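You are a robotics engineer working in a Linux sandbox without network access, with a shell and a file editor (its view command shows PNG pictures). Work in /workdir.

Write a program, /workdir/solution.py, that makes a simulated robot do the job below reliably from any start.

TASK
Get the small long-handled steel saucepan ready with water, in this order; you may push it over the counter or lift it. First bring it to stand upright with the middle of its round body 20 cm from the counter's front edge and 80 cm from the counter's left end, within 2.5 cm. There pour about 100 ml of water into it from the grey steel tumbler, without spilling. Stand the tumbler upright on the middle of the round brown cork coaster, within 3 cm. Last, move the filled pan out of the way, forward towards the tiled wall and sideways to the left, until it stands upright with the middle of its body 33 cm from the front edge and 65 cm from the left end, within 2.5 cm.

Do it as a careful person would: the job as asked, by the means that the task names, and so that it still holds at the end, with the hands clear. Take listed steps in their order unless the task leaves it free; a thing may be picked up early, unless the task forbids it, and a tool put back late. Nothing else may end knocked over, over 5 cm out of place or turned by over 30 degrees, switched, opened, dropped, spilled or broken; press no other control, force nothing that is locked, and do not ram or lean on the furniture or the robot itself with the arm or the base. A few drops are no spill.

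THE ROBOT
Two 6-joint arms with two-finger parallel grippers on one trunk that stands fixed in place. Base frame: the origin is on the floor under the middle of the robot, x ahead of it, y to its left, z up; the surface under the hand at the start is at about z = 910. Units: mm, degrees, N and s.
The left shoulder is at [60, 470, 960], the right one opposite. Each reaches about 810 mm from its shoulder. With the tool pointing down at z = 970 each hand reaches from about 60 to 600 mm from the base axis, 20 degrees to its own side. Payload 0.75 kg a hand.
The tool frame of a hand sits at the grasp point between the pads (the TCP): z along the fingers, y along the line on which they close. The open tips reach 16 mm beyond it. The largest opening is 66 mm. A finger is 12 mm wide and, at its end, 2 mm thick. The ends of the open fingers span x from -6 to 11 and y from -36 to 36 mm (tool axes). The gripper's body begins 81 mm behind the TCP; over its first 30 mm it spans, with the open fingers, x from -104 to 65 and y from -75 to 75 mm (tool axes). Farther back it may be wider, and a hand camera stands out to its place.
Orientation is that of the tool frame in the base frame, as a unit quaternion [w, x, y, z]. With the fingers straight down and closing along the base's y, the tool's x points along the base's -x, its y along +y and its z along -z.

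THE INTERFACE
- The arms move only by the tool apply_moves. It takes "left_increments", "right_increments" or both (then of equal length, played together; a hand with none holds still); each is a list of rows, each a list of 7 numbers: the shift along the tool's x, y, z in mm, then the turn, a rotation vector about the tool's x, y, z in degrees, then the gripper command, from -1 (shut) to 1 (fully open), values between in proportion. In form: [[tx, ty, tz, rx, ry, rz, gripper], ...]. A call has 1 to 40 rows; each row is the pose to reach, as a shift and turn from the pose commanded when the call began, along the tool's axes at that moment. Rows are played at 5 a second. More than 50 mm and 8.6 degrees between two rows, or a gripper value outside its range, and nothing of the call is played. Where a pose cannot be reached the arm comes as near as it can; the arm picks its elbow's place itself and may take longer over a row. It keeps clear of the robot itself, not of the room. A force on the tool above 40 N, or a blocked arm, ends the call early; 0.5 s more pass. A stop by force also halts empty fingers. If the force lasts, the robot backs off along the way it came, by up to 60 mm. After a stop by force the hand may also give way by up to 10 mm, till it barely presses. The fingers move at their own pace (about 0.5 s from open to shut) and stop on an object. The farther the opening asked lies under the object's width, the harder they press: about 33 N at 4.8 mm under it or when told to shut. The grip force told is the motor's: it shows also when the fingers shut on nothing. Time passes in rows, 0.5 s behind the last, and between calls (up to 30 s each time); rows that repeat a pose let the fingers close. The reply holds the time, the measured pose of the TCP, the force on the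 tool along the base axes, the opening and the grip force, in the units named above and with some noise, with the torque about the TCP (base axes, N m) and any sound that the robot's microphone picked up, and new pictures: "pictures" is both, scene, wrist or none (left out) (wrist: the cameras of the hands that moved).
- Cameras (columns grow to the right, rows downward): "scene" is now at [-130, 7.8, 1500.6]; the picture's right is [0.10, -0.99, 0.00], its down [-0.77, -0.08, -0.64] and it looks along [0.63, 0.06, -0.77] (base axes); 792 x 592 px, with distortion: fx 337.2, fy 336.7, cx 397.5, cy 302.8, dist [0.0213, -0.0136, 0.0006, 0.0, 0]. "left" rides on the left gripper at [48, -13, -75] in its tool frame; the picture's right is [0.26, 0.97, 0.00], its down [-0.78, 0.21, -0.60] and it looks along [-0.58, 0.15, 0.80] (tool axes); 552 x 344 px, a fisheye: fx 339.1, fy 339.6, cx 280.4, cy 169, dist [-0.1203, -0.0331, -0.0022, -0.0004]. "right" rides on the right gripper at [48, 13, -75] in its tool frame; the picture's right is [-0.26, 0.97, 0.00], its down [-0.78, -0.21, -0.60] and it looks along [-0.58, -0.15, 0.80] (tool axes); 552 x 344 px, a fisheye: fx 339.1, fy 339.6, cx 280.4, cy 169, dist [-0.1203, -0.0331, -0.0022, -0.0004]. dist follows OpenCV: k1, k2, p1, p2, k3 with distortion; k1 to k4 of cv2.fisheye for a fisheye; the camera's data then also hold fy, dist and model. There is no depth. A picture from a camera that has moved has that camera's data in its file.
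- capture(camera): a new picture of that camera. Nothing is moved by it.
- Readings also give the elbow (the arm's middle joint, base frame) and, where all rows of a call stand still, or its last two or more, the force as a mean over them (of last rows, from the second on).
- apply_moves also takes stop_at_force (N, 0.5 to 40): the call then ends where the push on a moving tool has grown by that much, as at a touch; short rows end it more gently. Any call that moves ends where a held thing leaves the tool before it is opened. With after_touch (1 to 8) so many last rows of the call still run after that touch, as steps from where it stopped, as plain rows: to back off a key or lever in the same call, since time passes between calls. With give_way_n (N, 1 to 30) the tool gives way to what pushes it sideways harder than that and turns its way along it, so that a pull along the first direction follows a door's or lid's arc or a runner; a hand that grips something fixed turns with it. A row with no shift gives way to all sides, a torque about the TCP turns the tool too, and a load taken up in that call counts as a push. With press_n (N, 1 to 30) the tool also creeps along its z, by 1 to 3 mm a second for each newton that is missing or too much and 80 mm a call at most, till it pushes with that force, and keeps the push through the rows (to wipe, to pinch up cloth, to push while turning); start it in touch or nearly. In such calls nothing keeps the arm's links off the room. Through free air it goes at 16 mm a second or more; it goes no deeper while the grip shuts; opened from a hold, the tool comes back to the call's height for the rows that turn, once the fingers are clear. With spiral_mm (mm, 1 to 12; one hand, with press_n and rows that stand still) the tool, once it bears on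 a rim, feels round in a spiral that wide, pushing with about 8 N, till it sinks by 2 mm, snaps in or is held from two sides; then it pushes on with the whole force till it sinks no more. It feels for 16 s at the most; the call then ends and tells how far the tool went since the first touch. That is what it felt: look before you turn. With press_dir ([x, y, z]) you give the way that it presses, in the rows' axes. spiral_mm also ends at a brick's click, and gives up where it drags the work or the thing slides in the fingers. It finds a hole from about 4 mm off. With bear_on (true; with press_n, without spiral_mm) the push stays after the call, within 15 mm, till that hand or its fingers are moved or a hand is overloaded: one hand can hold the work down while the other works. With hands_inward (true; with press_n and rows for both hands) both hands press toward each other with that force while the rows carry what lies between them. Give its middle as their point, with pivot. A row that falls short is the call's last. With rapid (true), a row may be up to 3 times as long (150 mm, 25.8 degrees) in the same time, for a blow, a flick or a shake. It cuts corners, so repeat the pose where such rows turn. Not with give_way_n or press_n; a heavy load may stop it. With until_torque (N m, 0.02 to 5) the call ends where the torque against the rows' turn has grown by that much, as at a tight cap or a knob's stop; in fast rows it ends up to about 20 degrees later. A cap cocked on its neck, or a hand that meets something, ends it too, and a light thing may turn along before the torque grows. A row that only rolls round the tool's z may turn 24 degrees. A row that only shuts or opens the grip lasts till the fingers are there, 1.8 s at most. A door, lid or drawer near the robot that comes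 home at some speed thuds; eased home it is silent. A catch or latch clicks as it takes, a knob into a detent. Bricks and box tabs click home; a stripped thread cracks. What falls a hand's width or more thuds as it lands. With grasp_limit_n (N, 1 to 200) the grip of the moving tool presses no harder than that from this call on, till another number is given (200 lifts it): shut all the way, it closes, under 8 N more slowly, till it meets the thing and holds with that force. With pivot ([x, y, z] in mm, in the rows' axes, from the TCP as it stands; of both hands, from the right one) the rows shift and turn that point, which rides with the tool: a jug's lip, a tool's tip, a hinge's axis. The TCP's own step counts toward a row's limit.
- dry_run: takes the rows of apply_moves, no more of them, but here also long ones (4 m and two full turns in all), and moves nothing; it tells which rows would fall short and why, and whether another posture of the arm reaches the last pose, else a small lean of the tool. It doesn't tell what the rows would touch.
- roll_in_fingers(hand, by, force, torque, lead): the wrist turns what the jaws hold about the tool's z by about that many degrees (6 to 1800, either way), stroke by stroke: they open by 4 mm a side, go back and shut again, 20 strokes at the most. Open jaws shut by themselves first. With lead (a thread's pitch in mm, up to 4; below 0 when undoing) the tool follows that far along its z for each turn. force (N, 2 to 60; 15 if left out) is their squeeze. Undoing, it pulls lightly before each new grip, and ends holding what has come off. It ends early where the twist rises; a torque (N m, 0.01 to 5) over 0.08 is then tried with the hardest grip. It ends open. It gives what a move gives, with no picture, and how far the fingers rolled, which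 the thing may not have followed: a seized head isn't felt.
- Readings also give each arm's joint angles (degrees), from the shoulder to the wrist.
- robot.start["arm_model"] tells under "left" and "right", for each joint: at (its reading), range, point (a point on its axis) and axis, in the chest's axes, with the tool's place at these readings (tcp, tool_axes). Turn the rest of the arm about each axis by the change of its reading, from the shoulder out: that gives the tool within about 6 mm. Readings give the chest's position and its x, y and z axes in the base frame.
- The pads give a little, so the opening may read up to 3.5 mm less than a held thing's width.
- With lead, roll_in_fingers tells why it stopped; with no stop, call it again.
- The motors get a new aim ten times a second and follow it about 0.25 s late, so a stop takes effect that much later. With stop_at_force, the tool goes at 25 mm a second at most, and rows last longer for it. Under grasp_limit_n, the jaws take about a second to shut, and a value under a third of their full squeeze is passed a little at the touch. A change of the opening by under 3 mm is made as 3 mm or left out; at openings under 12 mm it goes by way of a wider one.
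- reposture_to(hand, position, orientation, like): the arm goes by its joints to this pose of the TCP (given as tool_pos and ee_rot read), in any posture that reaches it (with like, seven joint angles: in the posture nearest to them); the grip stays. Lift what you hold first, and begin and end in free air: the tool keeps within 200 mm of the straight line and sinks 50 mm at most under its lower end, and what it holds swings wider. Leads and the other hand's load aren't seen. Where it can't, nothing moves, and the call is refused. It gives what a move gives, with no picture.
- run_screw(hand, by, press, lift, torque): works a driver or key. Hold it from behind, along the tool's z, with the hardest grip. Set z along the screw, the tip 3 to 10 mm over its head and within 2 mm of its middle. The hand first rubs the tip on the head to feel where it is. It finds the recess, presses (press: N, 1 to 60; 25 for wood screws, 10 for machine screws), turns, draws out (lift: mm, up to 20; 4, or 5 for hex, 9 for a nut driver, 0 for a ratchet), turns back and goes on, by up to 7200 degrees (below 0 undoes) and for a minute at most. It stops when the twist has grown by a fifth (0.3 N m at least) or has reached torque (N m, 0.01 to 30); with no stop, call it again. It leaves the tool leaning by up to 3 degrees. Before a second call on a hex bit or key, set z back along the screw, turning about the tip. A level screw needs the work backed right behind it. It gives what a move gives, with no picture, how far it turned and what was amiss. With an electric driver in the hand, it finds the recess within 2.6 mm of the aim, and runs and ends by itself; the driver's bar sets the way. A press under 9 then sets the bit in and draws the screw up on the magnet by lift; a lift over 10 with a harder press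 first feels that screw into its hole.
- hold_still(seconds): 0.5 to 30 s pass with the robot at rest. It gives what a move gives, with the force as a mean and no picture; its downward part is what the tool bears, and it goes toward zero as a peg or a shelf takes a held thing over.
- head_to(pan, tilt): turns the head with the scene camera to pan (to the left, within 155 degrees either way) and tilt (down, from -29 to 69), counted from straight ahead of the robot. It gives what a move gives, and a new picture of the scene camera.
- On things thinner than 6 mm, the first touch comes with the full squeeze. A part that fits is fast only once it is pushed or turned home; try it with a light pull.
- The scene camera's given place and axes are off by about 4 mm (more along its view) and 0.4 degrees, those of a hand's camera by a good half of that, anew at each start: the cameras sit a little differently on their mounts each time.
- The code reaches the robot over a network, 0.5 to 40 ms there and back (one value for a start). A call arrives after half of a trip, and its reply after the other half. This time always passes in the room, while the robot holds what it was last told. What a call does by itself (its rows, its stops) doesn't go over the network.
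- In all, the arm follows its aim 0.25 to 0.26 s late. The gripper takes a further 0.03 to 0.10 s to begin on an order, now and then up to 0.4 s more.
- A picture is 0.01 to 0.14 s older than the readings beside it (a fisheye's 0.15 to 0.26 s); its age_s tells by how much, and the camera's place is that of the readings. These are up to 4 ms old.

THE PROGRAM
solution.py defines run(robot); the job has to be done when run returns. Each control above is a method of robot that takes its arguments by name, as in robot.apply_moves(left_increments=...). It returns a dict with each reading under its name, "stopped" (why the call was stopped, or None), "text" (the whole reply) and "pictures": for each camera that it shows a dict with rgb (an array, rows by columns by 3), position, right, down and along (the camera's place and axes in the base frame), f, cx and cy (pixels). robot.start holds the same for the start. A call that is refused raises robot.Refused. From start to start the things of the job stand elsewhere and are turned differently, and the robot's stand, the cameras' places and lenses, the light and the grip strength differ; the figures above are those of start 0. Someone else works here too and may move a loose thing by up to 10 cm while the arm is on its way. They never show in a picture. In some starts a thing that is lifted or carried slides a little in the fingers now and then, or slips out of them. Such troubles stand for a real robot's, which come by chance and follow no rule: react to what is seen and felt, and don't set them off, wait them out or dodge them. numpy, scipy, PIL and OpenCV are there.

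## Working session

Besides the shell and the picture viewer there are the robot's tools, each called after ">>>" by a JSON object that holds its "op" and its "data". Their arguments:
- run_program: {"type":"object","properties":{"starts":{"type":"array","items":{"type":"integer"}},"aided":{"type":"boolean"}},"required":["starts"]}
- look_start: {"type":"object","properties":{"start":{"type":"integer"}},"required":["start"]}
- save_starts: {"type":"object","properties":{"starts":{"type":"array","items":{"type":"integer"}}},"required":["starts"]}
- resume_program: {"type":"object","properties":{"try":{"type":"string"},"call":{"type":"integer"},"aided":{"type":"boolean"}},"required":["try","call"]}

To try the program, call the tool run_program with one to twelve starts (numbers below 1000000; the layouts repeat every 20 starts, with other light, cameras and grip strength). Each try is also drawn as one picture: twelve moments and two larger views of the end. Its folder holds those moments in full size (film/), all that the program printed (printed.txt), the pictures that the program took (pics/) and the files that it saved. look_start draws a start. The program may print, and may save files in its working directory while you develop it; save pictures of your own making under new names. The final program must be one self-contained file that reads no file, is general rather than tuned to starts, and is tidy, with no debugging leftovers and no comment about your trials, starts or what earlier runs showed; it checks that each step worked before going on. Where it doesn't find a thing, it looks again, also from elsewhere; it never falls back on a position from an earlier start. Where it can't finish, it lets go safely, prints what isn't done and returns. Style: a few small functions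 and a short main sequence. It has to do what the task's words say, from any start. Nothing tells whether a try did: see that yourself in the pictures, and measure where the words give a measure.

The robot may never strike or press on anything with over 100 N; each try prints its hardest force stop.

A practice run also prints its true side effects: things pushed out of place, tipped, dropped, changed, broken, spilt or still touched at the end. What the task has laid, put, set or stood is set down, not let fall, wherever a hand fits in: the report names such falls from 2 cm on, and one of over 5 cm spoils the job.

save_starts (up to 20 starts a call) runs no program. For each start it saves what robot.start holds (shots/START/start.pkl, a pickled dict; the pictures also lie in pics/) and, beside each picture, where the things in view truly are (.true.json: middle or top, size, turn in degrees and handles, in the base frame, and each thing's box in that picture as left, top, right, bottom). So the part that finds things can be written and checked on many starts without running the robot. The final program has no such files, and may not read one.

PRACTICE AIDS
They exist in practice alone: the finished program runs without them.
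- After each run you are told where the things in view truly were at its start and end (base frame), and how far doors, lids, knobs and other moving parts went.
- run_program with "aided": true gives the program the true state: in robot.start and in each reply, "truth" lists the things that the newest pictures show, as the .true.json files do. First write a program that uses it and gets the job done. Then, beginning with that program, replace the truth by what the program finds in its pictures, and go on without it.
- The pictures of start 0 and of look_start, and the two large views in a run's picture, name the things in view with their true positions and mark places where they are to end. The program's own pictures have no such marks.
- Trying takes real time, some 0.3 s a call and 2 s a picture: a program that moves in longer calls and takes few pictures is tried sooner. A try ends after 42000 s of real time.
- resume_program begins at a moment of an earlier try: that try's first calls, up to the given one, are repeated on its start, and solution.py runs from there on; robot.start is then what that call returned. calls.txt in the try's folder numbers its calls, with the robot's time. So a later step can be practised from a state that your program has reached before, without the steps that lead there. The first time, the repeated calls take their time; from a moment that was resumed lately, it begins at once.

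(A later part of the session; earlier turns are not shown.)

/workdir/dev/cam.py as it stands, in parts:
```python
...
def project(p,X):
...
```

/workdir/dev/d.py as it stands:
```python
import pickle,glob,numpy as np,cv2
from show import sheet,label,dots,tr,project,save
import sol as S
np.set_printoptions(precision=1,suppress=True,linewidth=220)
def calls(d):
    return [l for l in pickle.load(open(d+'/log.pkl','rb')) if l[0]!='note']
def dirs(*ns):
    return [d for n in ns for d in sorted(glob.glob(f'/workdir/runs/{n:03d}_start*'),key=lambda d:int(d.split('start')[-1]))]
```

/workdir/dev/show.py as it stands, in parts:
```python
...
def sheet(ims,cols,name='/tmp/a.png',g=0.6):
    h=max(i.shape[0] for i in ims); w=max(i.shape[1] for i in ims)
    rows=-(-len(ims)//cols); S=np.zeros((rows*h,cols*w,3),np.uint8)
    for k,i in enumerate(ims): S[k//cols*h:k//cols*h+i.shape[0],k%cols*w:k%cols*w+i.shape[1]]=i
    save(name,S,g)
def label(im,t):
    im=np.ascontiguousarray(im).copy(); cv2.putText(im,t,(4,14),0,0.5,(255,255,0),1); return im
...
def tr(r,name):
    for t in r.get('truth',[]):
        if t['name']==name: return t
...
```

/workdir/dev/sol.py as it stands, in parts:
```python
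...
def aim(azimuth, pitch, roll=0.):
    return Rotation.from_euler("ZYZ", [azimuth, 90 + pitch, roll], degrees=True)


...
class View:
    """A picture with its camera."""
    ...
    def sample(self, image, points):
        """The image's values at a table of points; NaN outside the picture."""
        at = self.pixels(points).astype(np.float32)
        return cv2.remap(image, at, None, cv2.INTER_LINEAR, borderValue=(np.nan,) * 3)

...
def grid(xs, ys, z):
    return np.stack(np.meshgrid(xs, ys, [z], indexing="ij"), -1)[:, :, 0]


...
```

View /tmp/a.png

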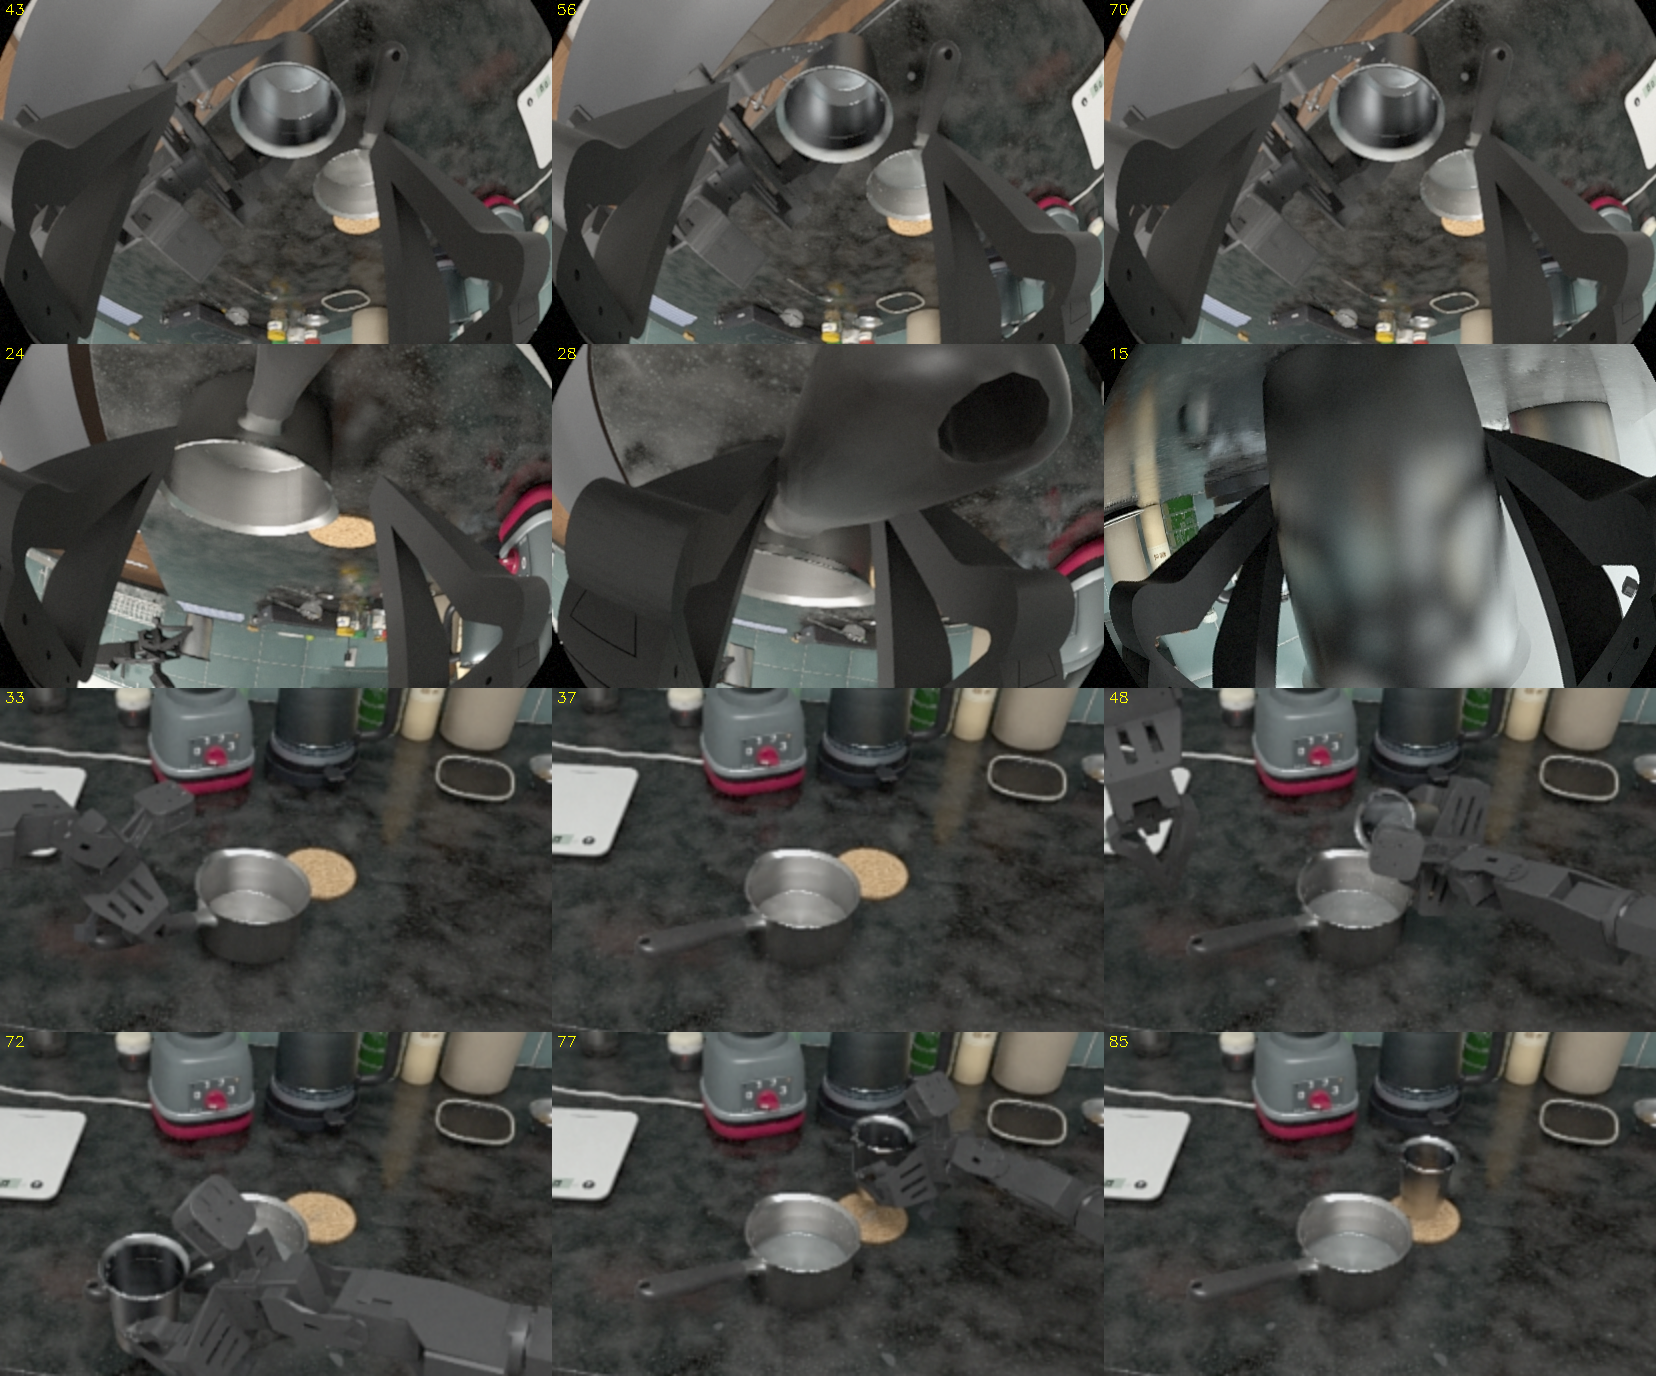

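>>> {"op": "run_program", "data": {"starts": [1,5,7,8,11,13,15,18], "aided": true}}

```text
start 1: the program ran to its end; ended at 180 s after 104 calls; force stops 0; side effects: none; picture: runs/010_start1/film.png
truly, at the start (base frame, mm): milk pan middle [371.0, 202.0, 959.0], turned 90.0 degrees; granite counter top [620.0, -50.0, 910.0], turned -90.0 degrees; steel tumbler middle [393.0, -10.0, 957.0], turned 166.0 degrees; coaster middle [579.0, -166.0, 913.0], turned -28.0 degrees; teaspoon middle [605.0, -355.0, 918.0], turned 6.0 degrees; tea strainer middle [635.0, -520.0, 934.0], turned -2.0 degrees
truly, at the end (base frame, mm): milk pan middle [496.0, 275.0, 959.0], turned 153.0 degrees; granite counter top [620.0, -50.0, 910.0], turned -90.0 degrees; steel tumbler middle [585.0, -177.0, 963.0], turned 143.0 degrees; coaster middle [579.0, -166.0, 913.0], turned -28.0 degrees; kitchen scale tare button middle [528.0, 409.0, 929.0], slid to -0.0 (shut 0.0, open 2.0); kitchen scale middle [610.0, 470.0, 919.0], turned -86.0 degrees
truly, parts that move: kitchen scale tare button slides from 0 (shut) to 2 (open) mm: -0 at the start, -0 to -0 on the way, -0 at the end; kettle switch turns from 0 (shut) to 14 (open) degrees: 0 at the start, 0 to 0 on the way, 0 at the end; grinder dial turns from 0 (shut) to 144 (open) degrees: 0 at the start, 0 to 0 on the way, 0 at the end; top drawer slides from 0 (shut) to 475 (open) mm: 0 at the start, 0 to 0 on the way, 0 at the end; kettle lid turns from 0 (shut) to 82 (open) degrees: -0 at the start, -0 to -0 on the way, -0 at the end

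start 5: the program ran to its end; ended at 189 s after 111 calls; force stops 0; side effects: none; picture: runs/010_start5/film.png
truly, at the start (base frame, mm): milk pan middle [550.0, 170.0, 959.0], turned 90.0 degrees; granite counter top [670.0, -100.0, 910.0], turned -90.0 degrees; steel tumbler middle [486.0, -269.0, 957.0], turned -37.0 degrees; coaster middle [716.0, -111.0, 913.0], turned 75.0 degrees
truly, at the end (base frame, mm): milk pan middle [546.0, 228.0, 959.0], turned 151.0 degrees; granite counter top [670.0, -100.0, 910.0], turned -90.0 degrees; steel tumbler middle [707.0, -115.0, 963.0], turned -42.0 degrees; coaster middle [716.0, -111.0, 913.0], turned 75.0 degrees; kitchen scale tare button middle [578.0, 359.0, 929.0], slid to -0.0 (shut 0.0, open 2.0)
truly, parts that move: kitchen scale tare button slides from 0 (shut) to 2 (open) mm: -0 at the start, -0 to -0 on the way, -0 at the end; right counter cupboard door turns from 0 (shut) to 108 (open) degrees: 0 at the start, 0 to 0 on the way, 0 at the end; kettle switch turns from 0 (shut) to 14 (open) degrees: 0 at the start, 0 to 0 on the way, 0 at the end; grinder dial turns from 0 (shut) to 144 (open) degrees: 0 at the start, 0 to 0 on the way, 0 at the end; kettle lid turns from 0 (shut) to 82 (open) degrees: -0 at the start, -0 to -0 on the way, -0 at the end; top drawer slides from 0 (shut) to 475 (open) mm: 0 at the start, 0 to 0 on the way, 0 at the end

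start 7: the program ran to its end; ended at 186 s after 109 calls; force stops 0; side effects: none; picture: runs/010_start7/film.png
truly, at the start (base frame, mm): milk pan middle [432.0, 365.0, 959.0], turned 90.0 degrees; granite counter top [670.0, 0.0, 910.0], turned -90.0 degrees; steel tumbler middle [505.0, -160.0, 957.0], turned 30.0 degrees; coaster middle [634.0, -130.0, 913.0], turned -167.0 degrees; kitchen scale tare button middle [578.0, 459.0, 929.0], slid to -0.0 (shut 0.0, open 2.0)
truly, at the end (base frame, mm): milk pan middle [530.0, 326.0, 959.0], turned 159.0 degrees; granite counter top [670.0, 0.0, 910.0], turned -90.0 degrees; steel tumbler middle [630.0, -111.0, 963.0], turned 22.0 degrees; coaster middle [633.0, -130.0, 913.0], turned -167.0 degrees; kitchen scale tare button middle [578.0, 459.0, 929.0], slid to -0.0 (shut 0.0, open 2.0)
truly, parts that move: kitchen scale tare button slides from 0 (shut) to 2 (open) mm: -0 at the start, -0 to -0 on the way, -0 at the end; kettle switch turns from 0 (shut) to 14 (open) degrees: 0 at the start, 0 to 0 on the way, 0 at the end; grinder dial turns from 0 (shut) to 144 (open) degrees: 0 at the start, 0 to 0 on the way, 0 at the end; top drawer slides from 0 (shut) to 475 (open) mm: 0 at the start, 0 to 0 on the way, 0 at the end; second drawer slides from 0 (shut) to 475 (open) mm: 0 at the start, 0 to 0 on the way, 0 at the end; narrow unit drawer slides from 0 (shut) to 475 (open) mm: 0 at the start, 0 to 0 on the way, 0 at the end; kettle lid turns from 0 (shut) to 82 (open) degrees: -0 at the start, -0 to -0 on the way, -0 at the end

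start 8: the program ran to its end; ended at 187 s after 111 calls; force stops 0; side effects: none; picture: runs/010_start8/film.png
truly, at the start (base frame, mm): milk pan middle [389.0, 220.0, 959.0], turned 90.0 degrees; granite counter top [620.0, -150.0, 910.0], turned -90.0 degrees; steel tumbler middle [458.0, -72.0, 957.0], turned -48.0 degrees; coaster middle [565.0, -240.0, 913.0], turned -146.0 degrees; kitchen scale tare button middle [528.0, 309.0, 929.0], slid to -0.0 (shut 0.0, open 2.0); teaspoon middle [605.0, -455.0, 918.0], turned 6.0 degrees; kitchen scale middle [610.0, 370.0, 919.0], turned -86.0 degrees
truly, at the end (base frame, mm): milk pan middle [495.0, 189.0, 959.0], turned 150.0 degrees; granite counter top [620.0, -150.0, 910.0], turned -90.0 degrees; steel tumbler middle [565.0, -259.0, 963.0], turned -65.0 degrees; coaster middle [565.0, -240.0, 913.0], turned -146.0 degrees; kitchen scale tare button middle [528.0, 309.0, 929.0], slid to -0.0 (shut 0.0, open 2.0); mortar middle [590.0, 610.0, 955.0], turned -90.0 degrees; kitchen scale middle [610.0, 370.0, 919.0], turned -86.0 degrees; top drawer middle [472.0, 490.0, 779.0], slid to 0.0 (shut 0.0, open 475.0)
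truly, parts that move: kitchen scale tare button slides from 0 (shut) to 2 (open) mm: -0 at the start, -0 to -0 on the way, -0 at the end; top drawer slides from 0 (shut) to 475 (open) mm: 0 at the start, 0 to 0 on the way, 0 at the end; kettle switch turns from 0 (shut) to 14 (open) degrees: 0 at the start, 0 to 0 on the way, 0 at the end; grinder dial turns from 0 (shut) to 144 (open) degrees: 0 at the start, 0 to 0 on the way, 0 at the end; kettle lid turns from 0 (shut) to 82 (open) degrees: -0 at the start, -0 to -0 on the way, -0 at the end; second drawer slides from 0 (shut) to 475 (open) mm: 0 at the start, 0 to 0 on the way, 0 at the end

start 11: the program ran to its end; ended at 196 s after 114 calls; force stops 0; side effects: none; picture: runs/010_start11/film.png
truly, at the start (base frame, mm): milk pan middle [308.0, 189.0, 959.0], turned 90.0 degrees; granite counter top [620.0, -250.0, 910.0], turned -90.0 degrees; steel tumbler middle [404.0, -365.0, 957.0], turned 105.0 degrees; coaster middle [639.0, -232.0, 913.0], turned -100.0 degrees; mortar middle [590.0, 510.0, 955.0], turned -90.0 degrees; kitchen scale tare button middle [528.0, 209.0, 929.0], slid to -0.0 (shut 0.0, open 2.0); pestle middle [610.0, 625.0, 929.0], turned -2.0 degrees; top drawer middle [472.0, 390.0, 779.0], slid to 0.0 (shut 0.0, open 475.0)
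truly, at the end (base frame, mm): milk pan middle [504.0, 100.0, 959.0], turned 138.0 degrees; granite counter top [620.0, -250.0, 910.0], turned -90.0 degrees; steel tumbler middle [691.0, -198.0, 961.0], turned 78.0 degrees; coaster middle [639.0, -231.0, 913.0], turned -100.0 degrees; mortar middle [590.0, 510.0, 955.0], turned -90.0 degrees
truly, parts that move: kitchen scale tare button slides from 0 (shut) to 2 (open) mm: -0 at the start, -0 to -0 on the way, -0 at the end; top drawer slides from 0 (shut) to 475 (open) mm: 0 at the start, 0 to 0 on the way, 0 at the end; kettle switch turns from 0 (shut) to 14 (open) degrees: 0 at the start, 0 to 0 on the way, 0 at the end; right counter cupboard door turns from 0 (shut) to 108 (open) degrees: 0 at the start, 0 to 0 on the way, 0 at the end; grinder dial turns from 0 (shut) to 144 (open) degrees: 0 at the start, 0 to 0 on the way, 0 at the end; second drawer slides from 0 (shut) to 475 (open) mm: 0 at the start, 0 to 0 on the way, 0 at the end; kettle lid turns from 0 (shut) to 82 (open) degrees: -0 at the start, -0 to -0 on the way, -0 at the end

start 13: the program ran to its end; ended at 199 s after 116 calls; force stops 0; side effects: none; picture: runs/010_start13/film.png
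truly, at the start (base frame, mm): milk pan middle [440.0, 95.0, 959.0], turned 90.0 degrees; granite counter top [720.0, -250.0, 910.0], turned -90.0 degrees; steel tumbler middle [426.0, -209.0, 957.0], turned -157.0 degrees; coaster middle [760.0, -234.0, 913.0], turned -36.0 degrees
truly, at the end (base frame, mm): milk pan middle [590.0, 89.0, 959.0], turned 150.0 degrees; granite counter top [720.0, -250.0, 910.0], turned -90.0 degrees; steel tumbler middle [754.0, -225.0, 963.0], turned -179.0 degrees; coaster middle [760.0, -234.0, 913.0], turned -36.0 degrees
truly, parts that move: kettle switch turns from 0 (shut) to 14 (open) degrees: 0 at the start, 0 to 0 on the way, 0 at the end; grinder dial turns from 0 (shut) to 144 (open) degrees: 0 at the start, 0 to 0 on the way, 0 at the end; kitchen scale tare button slides from 0 (shut) to 2 (open) mm: -0 at the start, -0 to -0 on the way, -0 at the end; top drawer slides from 0 (shut) to 475 (open) mm: 0 at the start, 0 to 0 on the way, 0 at the end; second drawer slides from 0 (shut) to 475 (open) mm: 0 at the start, 0 to 0 on the way, 0 at the end; kettle lid turns from 0 (shut) to 82 (open) degrees: -0 at the start, -0 to -0 on the way, -0 at the end

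start 15: the program ran to its end; ended at 178 s after 104 calls; force stops 0; side effects: none; picture: runs/010_start15/film.png
truly, at the start (base frame, mm): milk pan middle [408.0, 307.0, 959.0], turned 90.0 degrees; granite counter top [620.0, -100.0, 910.0], turned -90.0 degrees; steel tumbler middle [316.0, -100.0, 957.0], turned -37.0 degrees; coaster middle [573.0, -20.0, 913.0], turned 157.0 degrees; kitchen scale tare button middle [528.0, 359.0, 929.0], slid to -0.0 (shut 0.0, open 2.0); teaspoon middle [605.0, -405.0, 918.0], turned 6.0 degrees; tea strainer middle [635.0, -570.0, 934.0], turned -2.0 degrees
truly, at the end (base frame, mm): milk pan middle [495.0, 232.0, 959.0], turned 148.0 degrees; granite counter top [620.0, -100.0, 910.0], turned -90.0 degrees; steel tumbler middle [584.0, -20.0, 963.0], turned -60.0 degrees; coaster middle [573.0, -20.0, 913.0], turned 157.0 degrees; kitchen scale tare button middle [528.0, 359.0, 929.0], slid to -0.0 (shut 0.0, open 2.0); kitchen scale middle [610.0, 420.0, 919.0], turned -86.0 degrees; mortar middle [590.0, 660.0, 955.0], turned -90.0 degrees
truly, parts that move: kitchen scale tare button slides from 0 (shut) to 2 (open) mm: -0 at the start, -0 to -0 on the way, -0 at the end; top drawer slides from 0 (shut) to 475 (open) mm: 0 at the start, 0 to 0 on the way, 0 at the end; kettle switch turns from 0 (shut) to 14 (open) degrees: 0 at the start, 0 to 0 on the way, 0 at the end; grinder dial turns from 0 (shut) to 144 (open) degrees: 0 at the start, 0 to 0 on the way, 0 at the end; second drawer slides from 0 (shut) to 475 (open) mm: 0 at the start, 0 to 0 on the way, 0 at the end; kettle lid turns from 0 (shut) to 82 (open) degrees: -0 at the start, -0 to -0 on the way, -0 at the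 end

start 18: the program ran to its end; ended at 190 s after 113 calls; force stops 0; side effects: none; picture: runs/010_start18/film.png
truly, at the start (base frame, mm): milk pan middle [424.0, 447.0, 959.0], turned 90.0 degrees; granite counter top [670.0, 0.0, 910.0], turned -90.0 degrees; steel tumbler middle [567.0, -136.0, 957.0], turned 135.0 degrees; coaster middle [555.0, 6.0, 913.0], turned -88.0 degrees
truly, at the end (base frame, mm): milk pan middle [541.0, 318.0, 959.0], turned 160.0 degrees; steel tumbler middle [552.0, 0.0, 963.0], turned 141.0 degrees; coaster middle [555.0, 5.0, 913.0], turned -88.0 degrees; kitchen scale tare button middle [578.0, 459.0, 929.0], slid to -0.0 (shut 0.0, open 2.0)
truly, parts that move: kitchen scale tare button slides from 0 (shut) to 2 (open) mm: -0 at the start, -0 to -0 on the way, -0 at the end; kettle switch turns from 0 (shut) to 14 (open) degrees: 0 at the start, 0 to 0 on the way, 0 at the end; grinder dial turns from 0 (shut) to 144 (open) degrees: 0 at the start, 0 to 0 on the way, 0 at the end; kettle lid turns from 0 (shut) to 82 (open) degrees: -0 at the start, -0 to -0 on the way, -0 at the end; narrow unit drawer slides from 0 (shut) to 475 (open) mm: 0 at the start, 0 to 0 on the way, 0 at the end; top drawer slides from 0 (shut) to 475 (open) mm: 0 at the start, 0 to 0 on the way, 0 at the end; second drawer slides from 0 (shut) to 475 (open) mm: 0 at the start, 0 to 0 on the way, 0 at the end
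```

```bash
cd /workdir/runs; grep -n "spot_coaster" -A14 010_start11/out.txt | cut -c1-150 | head -24; for s in 1 5 7 8 11 13 15 18; do echo == $s; grep -E "grip miss|## tilt|off by|STOP|!!|Trace" -A0 010_start$s/out.txt | grep -v '^--' | tr -s ' ' | cut -c1-60 | tr '\n' ';'; echo; grep "## tilt" -A1 010_start$s/out.txt | grep captu | sed 's/.*T=//' | tr '\n' ' '; grep -o "F=[0-9]*" 010_start$s/out.txt | cut -c3- | sort -n | tail -3 | tr '\n' ' '; echo; done
```

```text
99:   ## spot_coaster [ 627.82 -227.55  910.  ] 0.68042517
100- 78 apply t=143 r n=26 p=[537.9, -288.7, 1055.1] q=[12, 2, 110, 71, 25, -81] F=10 op=59.8
101- 79 captu scene P=[430, -118, 959] y117 t0 T=[542, -299, 1065] y120 t27
102:   ## spot_coaster [ 628.15 -226.94  910.  ] 0.688694
103- 80 apply t=147 r n=14 p=[630.2, -230.6, 992.2] q=[17, 24, 90, 73, 18, -81] F=17 op=59.8
104- 81 captu scene P=[430, -118, 959] y117 t0 T=[635, -242, 1002] y118 t26
105-   ## spot_tumbler [ 698.59 -377.49  910.  ] 0.4464498
106- 82 apply t=149 r n=8 p=[632.3, -226.9, 968.6] q=[18, 26, 92, 87, 17, -96] F=6 op=59.8
107- 83 apply t=150 r n=4 p=[628.9, -226.8, 961.7] q=[18, 27, 93, 90, 17, -100] F=5 op=59.8
108- 84 apply t=152 r n=6 p=[628.2, -226.6, 960.8] q=[18, 27, 93, 90, 17, -100] F=3 op=66.0
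109- 85 apply t=155 r n=11 p=[569.4, -271.1, 969.2] q=[14, 15, 109, 96, 21, -108] F=18 op=66.0
110- 86 apply t=157 r n=8 p=[535.0, -296.0, 1066.1] q=[11, 0, 108, 60, 27, -70] F=10 op=66.0
111- 87 apply t=161 r n=17 p=[257.1, -469.1, 1172.7] q=[-1, -27, 94, 1, 112, 0] F=9 op=66.0
112- 88 captu scene P=[430, -118, 959] y117 t0 T=[691, -198, 961] y78 t12
113-   ## spot_tumbler [ 673.08 -344.4   910.  ] 0.31949517
114-   ## tumbler off by [  44.93 -117.46   -0.  ]
115- 89 captu scene P=[430, -118, 959] y117 t0 T=[691, -198, 961] y78 t12
116-   ## spot_pan [ 428.   -115.51  910.  ] 0.95562476
== 1
 ## grip miss [ 1.69 1.32 -0.91]; ## pan off by [0. 2.12 0. ]; ## tilt 64 64.29564830165428; ## tilt 72 71.76841742428005; ## tumbler off by [ 17.62 -13.64 -0. ]; ## pan off by [-1.1 -3.35 0. ];
[503, 30, 1033] y177 t67 [497, 32, 1029] y-165 t75 19 20 25 
== 5
 ## grip miss [0.5 0.83 0.21]; ## pan off by [-7.41 3.44 0. ]; ## tilt 64 64.20626885000785; ## tilt 72 72.25636834945543; 83 apply t=150 r n=6 p=[696.1, -113.9, 938.2] q=[28, 49, 56; ## tumbler off by [ 3.5 -5.15 0. ]; ## pan off by [-2.66 0.82 0. ];
[532, -21, 1038] y3 t65 [530, -23, 1032] y21 t73 25 29 33 
== 7
 ## grip miss [ 0.1 0.11 -1.76]; ## pan off by [ 1.84 0.13 -0. ]; ## tilt 64 63.93306755990104; ## tilt 72 71.32832492357167; ## tumbler off by [11.23 16.79 0. ]; ## pan off by [-6.41 -2.84 -0. ];
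[536, 116, 1035] y54 t66 [526, 122, 1036] y59 t73 28 28 28 
== 8
 ## grip miss [1.11 0.61 0.71]; ## pan off by [ 1.62 0.38 -0. ]; ## tilt 64 64.2288858841326; ## tilt 72 71.8608337260993; ## tumbler off by [ 13.08 -23.96 -0. ]; ## pan off by [-0.95 1.97 0. ];
[484, -69, 1049] y-47 t63 [482, -69, 1045] y-39 t70 21 22 24 
== 11
 ## grip miss [ 0.33 -0.29 1.88]; ## pan off by [-4.29 -2.62 0. ]; ## tilt 64 64.57944971510933; ## tilt 72 71.96610242306335; ## tumbler off by [ 44.93 -117.46 -0. ]; ## pan off by [-3.4 3.42 0. ];
[461, -163, 1052] y146 t61 [458, -160, 1049] y153 t66 25 26 29 
== 13
 ## grip miss [ 0.41 -0.52 -0.23]; ## pan off by [2.41 3.34 0. ]; ## tilt 64 64.22343469166361; ## tilt 72 72.08396866914245; ## tumbler off by [9.95 4.13 0. ]; 89 apply t=168 l n=18 p=[440.0, 23.3, 1109.2] q=[50, 42, 18; 90 apply t=169 l n=4 p=[438.4, 18.4, 1108.5] q=[50, 44, 15,; 91 apply t=170 l n=4 p=[438.4, 17.4, 1108.1] q=[50, 44, 15,; 92 apply t=171 l n=4 p=[438.9, 16.5, 1107.6] q=[50, 44, 14,; 93 apply t=172 l n=4 p=[441.6, 11.4, 1089.9] q=[50, 44, 18,; ## pan off by [-4.63 1.83 0. ];
[563, -154, 1047] y-140 t63 [560, -149, 1046] y-135 t70 32 32 36 
== 15
 ## grip miss [ 0.45 -0.28 0.31]; ## pan off by [-1.47 1.17 0. ]; ## tilt 64 64.11328953234255; ## tilt 72 72.15683891769112; ## tumbler off by [5.57 2.39 0. ]; ## pan off by [-5.77 0.09 0. ];
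[479, -6, 1045] y-51 t63 [473, -7, 1041] y-58 t71 19 21 25 
== 18
 ## grip miss [1.64 1.35 1.63]; ## pan off by [-3.32 0.49 0. ]; ## tilt 64 63.653084529607355; ## tilt 72 71.88287221225158; ## tumbler off by [ 9.36 -5.75 0. ]; ## pan off by [-2.19 -0.38 0. ];
[547, 74, 1016] y157 t63 [544, 79, 1019] y170 t71 24 25 25 
```

```bash
cd /workdir/dev; cat >> d.py <<'E'
def gauges(d):
    L=calls(d); out=[]
    for i,(n,k,r) in enumerate(L):
        if n=='capture' and k['camera']=='left' and L[i-1][0]=='hold_still':
            h=L[i-1][2]; q=h['right_ee_rot']
            out.append((r['pictures']['left'],np.array(h['right_tool_pos']),tr(r,'steel tumbler')))
    return out
E
cat > /tmp/v.py <<'E'
import sys; sys.path.insert(0,'/workdir/dev')
from d import *
ims=[]
for d in dirs(10):
    for k,(p,m,t) in enumerate(gauges(d)):
        u,v=project(p,m+[0,0,45]); im=cv2.getRectSubPix(p['rgb'],(170,170),(float(u),float(v)))
        ims.append(label(cv2.resize(im,(280,280),interpolation=cv2.INTER_CUBIC),d.split('start')[-1]+f' g{k} {u:.0f},{v:.0f}'))
sheet(ims,6,g=0.7)
E
python /tmp/v.py
```

```text
(no output)
```

View /tmp/a.png

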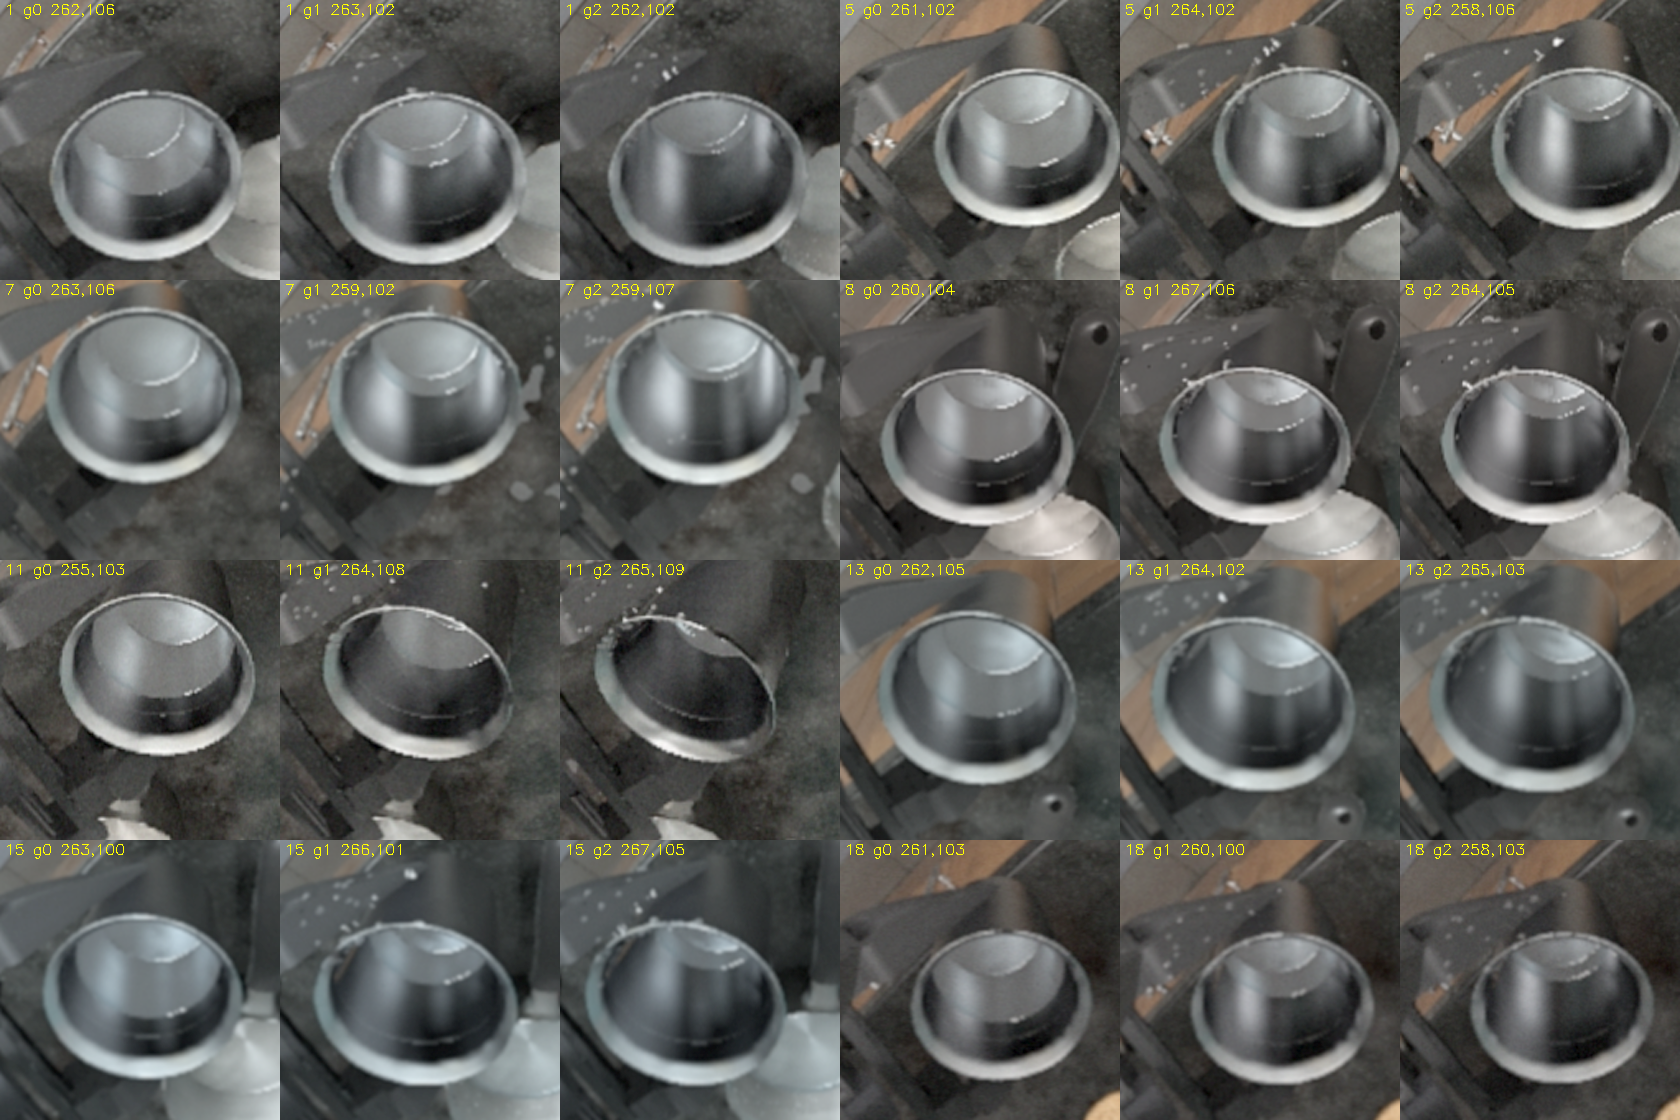

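```bash
cd /workdir/dev; cat > inhand.py <<'E'
import sys
from d import *
from scipy.spatial.transform import Rotation as R
for d in dirs(*map(int,sys.argv[1:])):
    L=calls(d); last=None; out=[]
    for i,(n,k,r) in enumerate(L):
        if 'right_tool_pos' in r: last=r
        t=tr(r,'steel tumbler')
        if t and last['right_opening']<65 and n=='capture':
            T=R.from_quat(np.roll(last['right_ee_rot'],-1)); ax=(T*S.aim(0,S.CUP_PITCH).inv()).apply([0,0,1])
            rel=(T*S.aim(0,S.CUP_PITCH).inv()).inv().apply(np.array(t['centre'])-last['right_tool_pos'])
            o=f"{last['time_s']:.0f}s:{t['tilt']}/{np.degrees(np.arccos(ax[2])):.0f}"
            if not out or out[-1].split(':')[1]!=o.split(':')[1]: out.append(o)
    g=[r['right_grasp_force'] for n,k,r in L if r.get('right_opening',66)<65]; op=[r['right_opening'] for n,k,r in L if r.get('right_opening',66)<65]
    print(d.split('/')[-1],'grip',np.median(g),op[0],op[-1],' '.join(out))
E
python inhand.py 9 10; sed -n 20,98p ../runs/010_start11/out.txt | grep -v "##" | grep -v " l n=" | cut -c1-125; grep -h "STOP\|!!" ../runs/010_start5/out.txt ../runs/010_start13/out.txt | cut -c1-260
```

```text
009_start0 grip 32.3 60.7 60.3 20s:0/0 27s:3/2 66s:1/0 70s:25/24 81s:64/64 95s:2/1 100s:26/25 111s:72/72 125s:1/0 129s:2/1 134s:1/0
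010_start1 grip 22.65 58.2 56.6 23s:0/0 31s:3/2 69s:9/2 73s:24/25 84s:67/64 97s:9/0 101s:24/25 112s:75/72 125s:8/0 134s:3/3 138s:5/0
010_start5 grip 25.7 58.8 55.6 20s:0/0 26s:1/1 57s:1/2 69s:3/0 72s:24/24 84s:65/64 95s:4/1 100s:25/25 111s:73/72 126s:2/0 136s:3/0
010_start7 grip 32.5 58.3 57.2 21s:0/0 27s:1/2 69s:4/2 73s:26/24 84s:66/64 97s:2/1 103s:27/25 114s:73/71 127s:1/1 131s:1/0
010_start8 grip 32.6 58.9 58.6 22s:0/0 31s:3/1 70s:2/0 78s:23/25 89s:63/64 100s:2/1 109s:23/25 120s:70/72 132s:2/1 141s:3/1 144s:2/0
010_start11 grip 29.5 60.8 59.8 20s:0/0 27s:4/0 82s:29/25 93s:61/65 105s:15/1 110s:35/25 122s:66/72 134s:22/1 143s:27/1 147s:26/0
010_start13 grip 25.6 58.9 58.2 20s:0/0 26s:3/1 33s:2/1 35s:3/1 42s:2/1 50s:3/1 69s:2/1 75s:26/25 86s:63/64 102s:5/0 109s:27/25 120s:70/72 135s:6/0 145s:5/1 150s:5/0
010_start15 grip 25.6 58.7 57.4 20s:0/0 28s:4/2 70s:2/1 74s:23/24 85s:63/64 97s:6/0 102s:26/25 113s:71/72 125s:6/1 139s:6/0
010_start18 grip 32.5 58.4 58.0 21s:1/1 29s:2/0 37s:2/1 41s:2/0 53s:2/1 73s:4/0 78s:23/25 88s:63/64 101s:4/0 106s:23/25 117s:71/72 130s:4/0 137s:4/2 142s:3/0
 14 apply t=20 r n=6 p=[406.8, -350.5, 957.8] q=[11, -14, 150, 138, 22, -148] F=6 op=60.8
 15 captu right P=[305, 114, 959] y90 t0 T=[407, -360, 957] y113 t0
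 16 apply t=23 r n=11 p=[407.4, -348.9, 1052.9] q=[11, -27, 137, 55, 19, -62] F=12 op=60.8
 17 apply t=24 r n=4 p=[406.4, -350.0, 1066.8] q=[12, -29, 136, 51, 18, -57] F=9 op=60.8
 18 apply t=26 r n=4 p=[417.6, -341.8, 1072.5] q=[11, -26, 134, 62, 19, -70] F=14 op=60.8
 19 apply t=27 r n=4 p=[421.7, -339.9, 1060.1] q=[11, -24, 134, 63, 19, -71] F=13 op=60.8
 20 captu scene P=[305, 114, 959] y90 t0 T=[426, -348, 1069] y116 t4
 24 captu scene P=[305, 114, 959] y90 t0 T=[427, -347, 1070] y116 t4
 26 captu left P=[305, 114, 959] y90 t0 T=[427, -347, 1070] y116 t4
 29 captu left P=[305, 114, 959] y91 t0 T=[427, -347, 1071] y116 t4
 30 captu scene P=[305, 114, 959] y91 t0 T=[427, -347, 1071] y116 t4
 37 captu scene P=[426, -111, 963] y123 t2 T=[428, -347, 1070] y116 t4
 39 captu scene P=[427, -110, 963] y123 t2 T=[428, -347, 1070] y116 t4
 41 captu scene P=[426, -108, 959] y122 t0 T=[428, -347, 1070] y116 t4
 45 captu scene P=[426, -108, 959] y122 t0 T=[428, -347, 1070] y116 t4
 46 captu scene P=[426, -108, 959] y122 t0 T=[428, -347, 1070] y116 t4
 47 apply t=69 r n=26 p=[262.6, 117.7, 1053.2] q=[71, 19, 85, -2, 15, 2] F=21 op=60.8
 48 apply t=71 r n=4 p=[259.0, 120.1, 1056.3] q=[71, 19, 84, 2, 15, -2] F=18 op=60.8
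 50 hold_ t=76 r n=0 p=[259.1, 121.0, 1057.7] q=[71, 20, 84, 2, 15, -2] F=12 op=60.8
 51 captu left P=[426, -108, 959] y122 t0 T=[260, 128, 1067] y159 t4
 52 apply t=80 r n=19 p=[469.9, -143.8, 1053.9] q=[43, 3, 116, -132, 18, 116] F=15 op=60.6
 53 apply t=82 r n=4 p=[469.6, -149.8, 1066.8] q=[43, 1, 117, -132, 18, 114] F=17 op=60.6
 54 captu scene P=[429, -113, 959] y120 t0 T=[464, -149, 1066] y123 t29
 55 apply t=90 r n=40 p=[469.2, -165.6, 1058.2] q=[41, 0, 120, -143, 20, 80] F=7 op=60.3
 56 hold_ t=93 r n=0 p=[469.1, -165.8, 1058.2] q=[41, 0, 120, -143, 20, 80] F=8 op=60.3
 57 captu scene P=[429, -113, 959] y120 t0 T=[461, -163, 1052] y146 t61
 58 apply t=96 r n=16 p=[468.4, -153.3, 1071.0] q=[43, 0, 117, -131, 18, 113] F=11 op=60.3
 59 apply t=98 r n=4 p=[467.4, -149.5, 1070.2] q=[43, 1, 117, -132, 18, 114] F=14 op=60.3
 60 apply t=102 r n=19 p=[263.1, 119.6, 1058.6] q=[71, 19, 84, -2, 15, 1] F=21 op=60.3
 62 hold_ t=105 r n=0 p=[263.2, 120.2, 1059.4] q=[71, 20, 84, -2, 15, 1] F=17 op=60.3
 63 captu left P=[429, -113, 959] y120 t0 T=[263, 126, 1070] y157 t15
 64 apply t=109 r n=18 p=[472.3, -143.3, 1053.5] q=[43, 3, 116, -134, 17, 116] F=15 op=60.1
 65 apply t=110 r n=4 p=[469.8, -150.1, 1068.4] q=[43, 1, 116, -130, 18, 113] F=18 op=60.1
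 66 captu scene P=[429, -116, 959] y118 t0 T=[463, -149, 1068] y122 t35
 67 apply t=119 r n=40 p=[467.4, -162.5, 1055.9] q=[42, 0, 120, -144, 20, 72] F=7 op=60.1
 68 hold_ t=122 r n=0 p=[467.3, -162.6, 1055.9] q=[42, 0, 120, -144, 20, 72] F=5 op=59.8
 69 captu scene P=[429, -116, 959] y118 t0 T=[458, -160, 1049] y153 t66
 70 apply t=126 r n=16 p=[467.6, -151.7, 1068.1] q=[43, 0, 117, -132, 18, 113] F=11 op=59.8
 71 apply t=127 r n=4 p=[468.0, -150.1, 1071.0] q=[43, 0, 117, -133, 18, 114] F=13 op=59.8
 72 apply t=131 r n=19 p=[264.4, 119.4, 1061.0] q=[71, 19, 84, -2, 15, 1] F=21 op=59.8
 74 hold_ t=134 r n=0 p=[264.3, 120.0, 1061.6] q=[71, 19, 84, -2, 15, 1] F=17 op=59.8
 75 captu left P=[429, -116, 959] y118 t0 T=[264, 125, 1072] y155 t22
 77 captu scene P=[429, -116, 959] y118 t0 T=[264, 126, 1073] y155 t22
 83 apply t=150 r n=6 p=[696.1, -113.9, 938.2] q=[28, 49, 56, 21, 15, -23] F=5 op=65.5 !!right hand out of reach, approached as far as the arm can: row 1 (row 1: the arm can't take that pose from this posture; short by 0.0 mm and 3.0 degrees)
 89 apply t=168 l n=18 p=[440.0, 23.3, 1109.2] q=[50, 42, 18, -1, 96, 1] F=20 op=65.9 !!left hand out of reach, approached as far as the arm can: row 16 (row 16: the arm is stretched; short by 12.0 mm and 1.0 degrees)
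 90 apply t=169 l n=4 p=[438.4, 18.4, 1108.5] q=[50, 44, 15, -1, 97, 0] F=14 op=65.9 !!left hand out of reach, approached as far as the arm can: row 2 (row 2: the arm is stretched; short by 9.0 mm and 1.0 degrees)
 91 apply t=170 l n=4 p=[438.4, 17.4, 1108.1] q=[50, 44, 15, 0, 97, 0] F=11 op=65.9 !!left hand out of reach, approached as far as the arm can: row 2 (row 2: the arm is stretched; short by 7.0 mm and 1.0 degrees)
 92 apply t=171 l n=4 p=[438.9, 16.5, 1107.6] q=[50, 44, 14, 0, 97, 0] F=10 op=65.9 !!left hand out of reach, approached as far as the arm can: row 2 (row 2: the arm is stretched; short by 7.0 mm and 1.0 degrees)
 93 apply t=172 l n=4 p=[441.6, 11.4, 1089.9] q=[50, 44, 18, 0, 95, 0] F=20 op=65.9 !!left hand out of reach, approached as far as the arm can: row 2 (row 2: the arm is stretched; short by 7.0 mm and 1.0 degrees)
```

```bash
cd /workdir/dev; grep -n "spot_coaster" -A16 ../runs/010_start5/out.txt | cut -c1-130 | head -22; cat > /tmp/v.py <<'E'
import sys; sys.path.insert(0,'/workdir/dev')
from d import *
ims=[]
for d in dirs(9,10):
    L=calls(d)
    # scene picture after the tumbler has been stood down
    sc=[(i,r) for i,(n,k,r) in enumerate(L) if n=='capture' and k['camera']=='scene']
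    i,r=sc[-1]; p=r['pictures']['scene']; c=np.array(tr(L[0][2],'granite counter')['top']); g=c+[-190,150,0]
    G=S.grid(g[0]+np.arange(200,-260,-1.),g[1]+np.arange(280,-220,-1.),910.)
    v=S.View(p); ims.append(label(np.nan_to_num(v.sample(v.rgb,G)*1.3).clip(0,255).astype(np.uint8),d.split('start')[-1]))
sheet(ims,3,g=0.7)
E
python /tmp/v.py
```

```text
93:   ## spot_coaster [ 697.51 -114.38  910.  ] 0.6775349
94- 73 apply t=134 r n=24 p=[603.4, -176.5, 1070.3] q=[26, 18, 85, 32, 16, -33] F=17 op=58.4
95- 74 apply t=136 r n=4 p=[607.3, -178.3, 1059.0] q=[26, 19, 85, 22, 16, -25] F=17 op=58.4
96- 75 captu scene P=[474, 41, 959] y137 t0 T=[616, -180, 1063] y-42 t3
97:   ## spot_coaster [ 697.76 -114.44  910.  ] 0.70735294
98- 76 apply t=139 r n=15 p=[699.5, -113.9, 977.7] q=[28, 47, 52, 14, 20, -16] F=29 op=58.4
99- 77 captu scene P=[474, 41, 959] y137 t0 T=[709, -117, 981] y-42 t3
100-   ## spot_tumbler [ 735.96 -124.55  910.  ] 0.549515
101- 78 apply t=142 r n=8 p=[699.3, -111.1, 958.9] q=[28, 48, 56, 23, 14, -25] F=13 op=58.4
102- 79 apply t=143 r n=4 p=[699.1, -111.2, 958.4] q=[28, 48, 56, 20, 14, -22] F=13 op=58.4
103- 80 apply t=144 r n=4 p=[698.6, -112.0, 956.6] q=[28, 48, 56, 22, 14, -24] F=14 op=58.4
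104- 81 apply t=146 r n=4 p=[696.1, -113.9, 937.7] q=[28, 49, 56, 20, 15, -22] F=11 op=55.6
105- 82 apply t=147 r n=4 p=[696.2, -114.0, 937.5] q=[28, 49, 56, 21, 15, -23] F=17 op=55.6
106- 83 apply t=150 r n=6 p=[696.1, -113.9, 938.2] q=[28, 49, 56, 21, 15, -23] F=5 op=65.5 !!right hand out of reach, approached a
107- 84 apply t=152 r n=11 p=[632.6, -160.2, 927.0] q=[26, 34, 86, 101, 7, -104] F=16 op=65.5
108- 85 apply t=154 r n=6 p=[631.7, -161.3, 946.4] q=[27, 32, 85, 59, 7, -62] F=8 op=65.5
109- 86 apply t=156 r n=8 p=[598.3, -177.6, 1053.8] q=[26, 18, 87, 23, 16, -26] F=16 op=65.5
110- 87 apply t=160 r n=17 p=[256.1, -474.8, 1171.8] q=[-3, -27, 94, 1, 112, -2] F=8 op=65.5
111- 88 captu scene P=[474, 41, 959] y137 t0 T=[707, -115, 963] y-42 t0
112-   ## spot_tumbler [ 701.26 -119.6   910.  ] 0.73393685
113-   ## tumbler off by [ 3.5  -5.15  0.  ]
```

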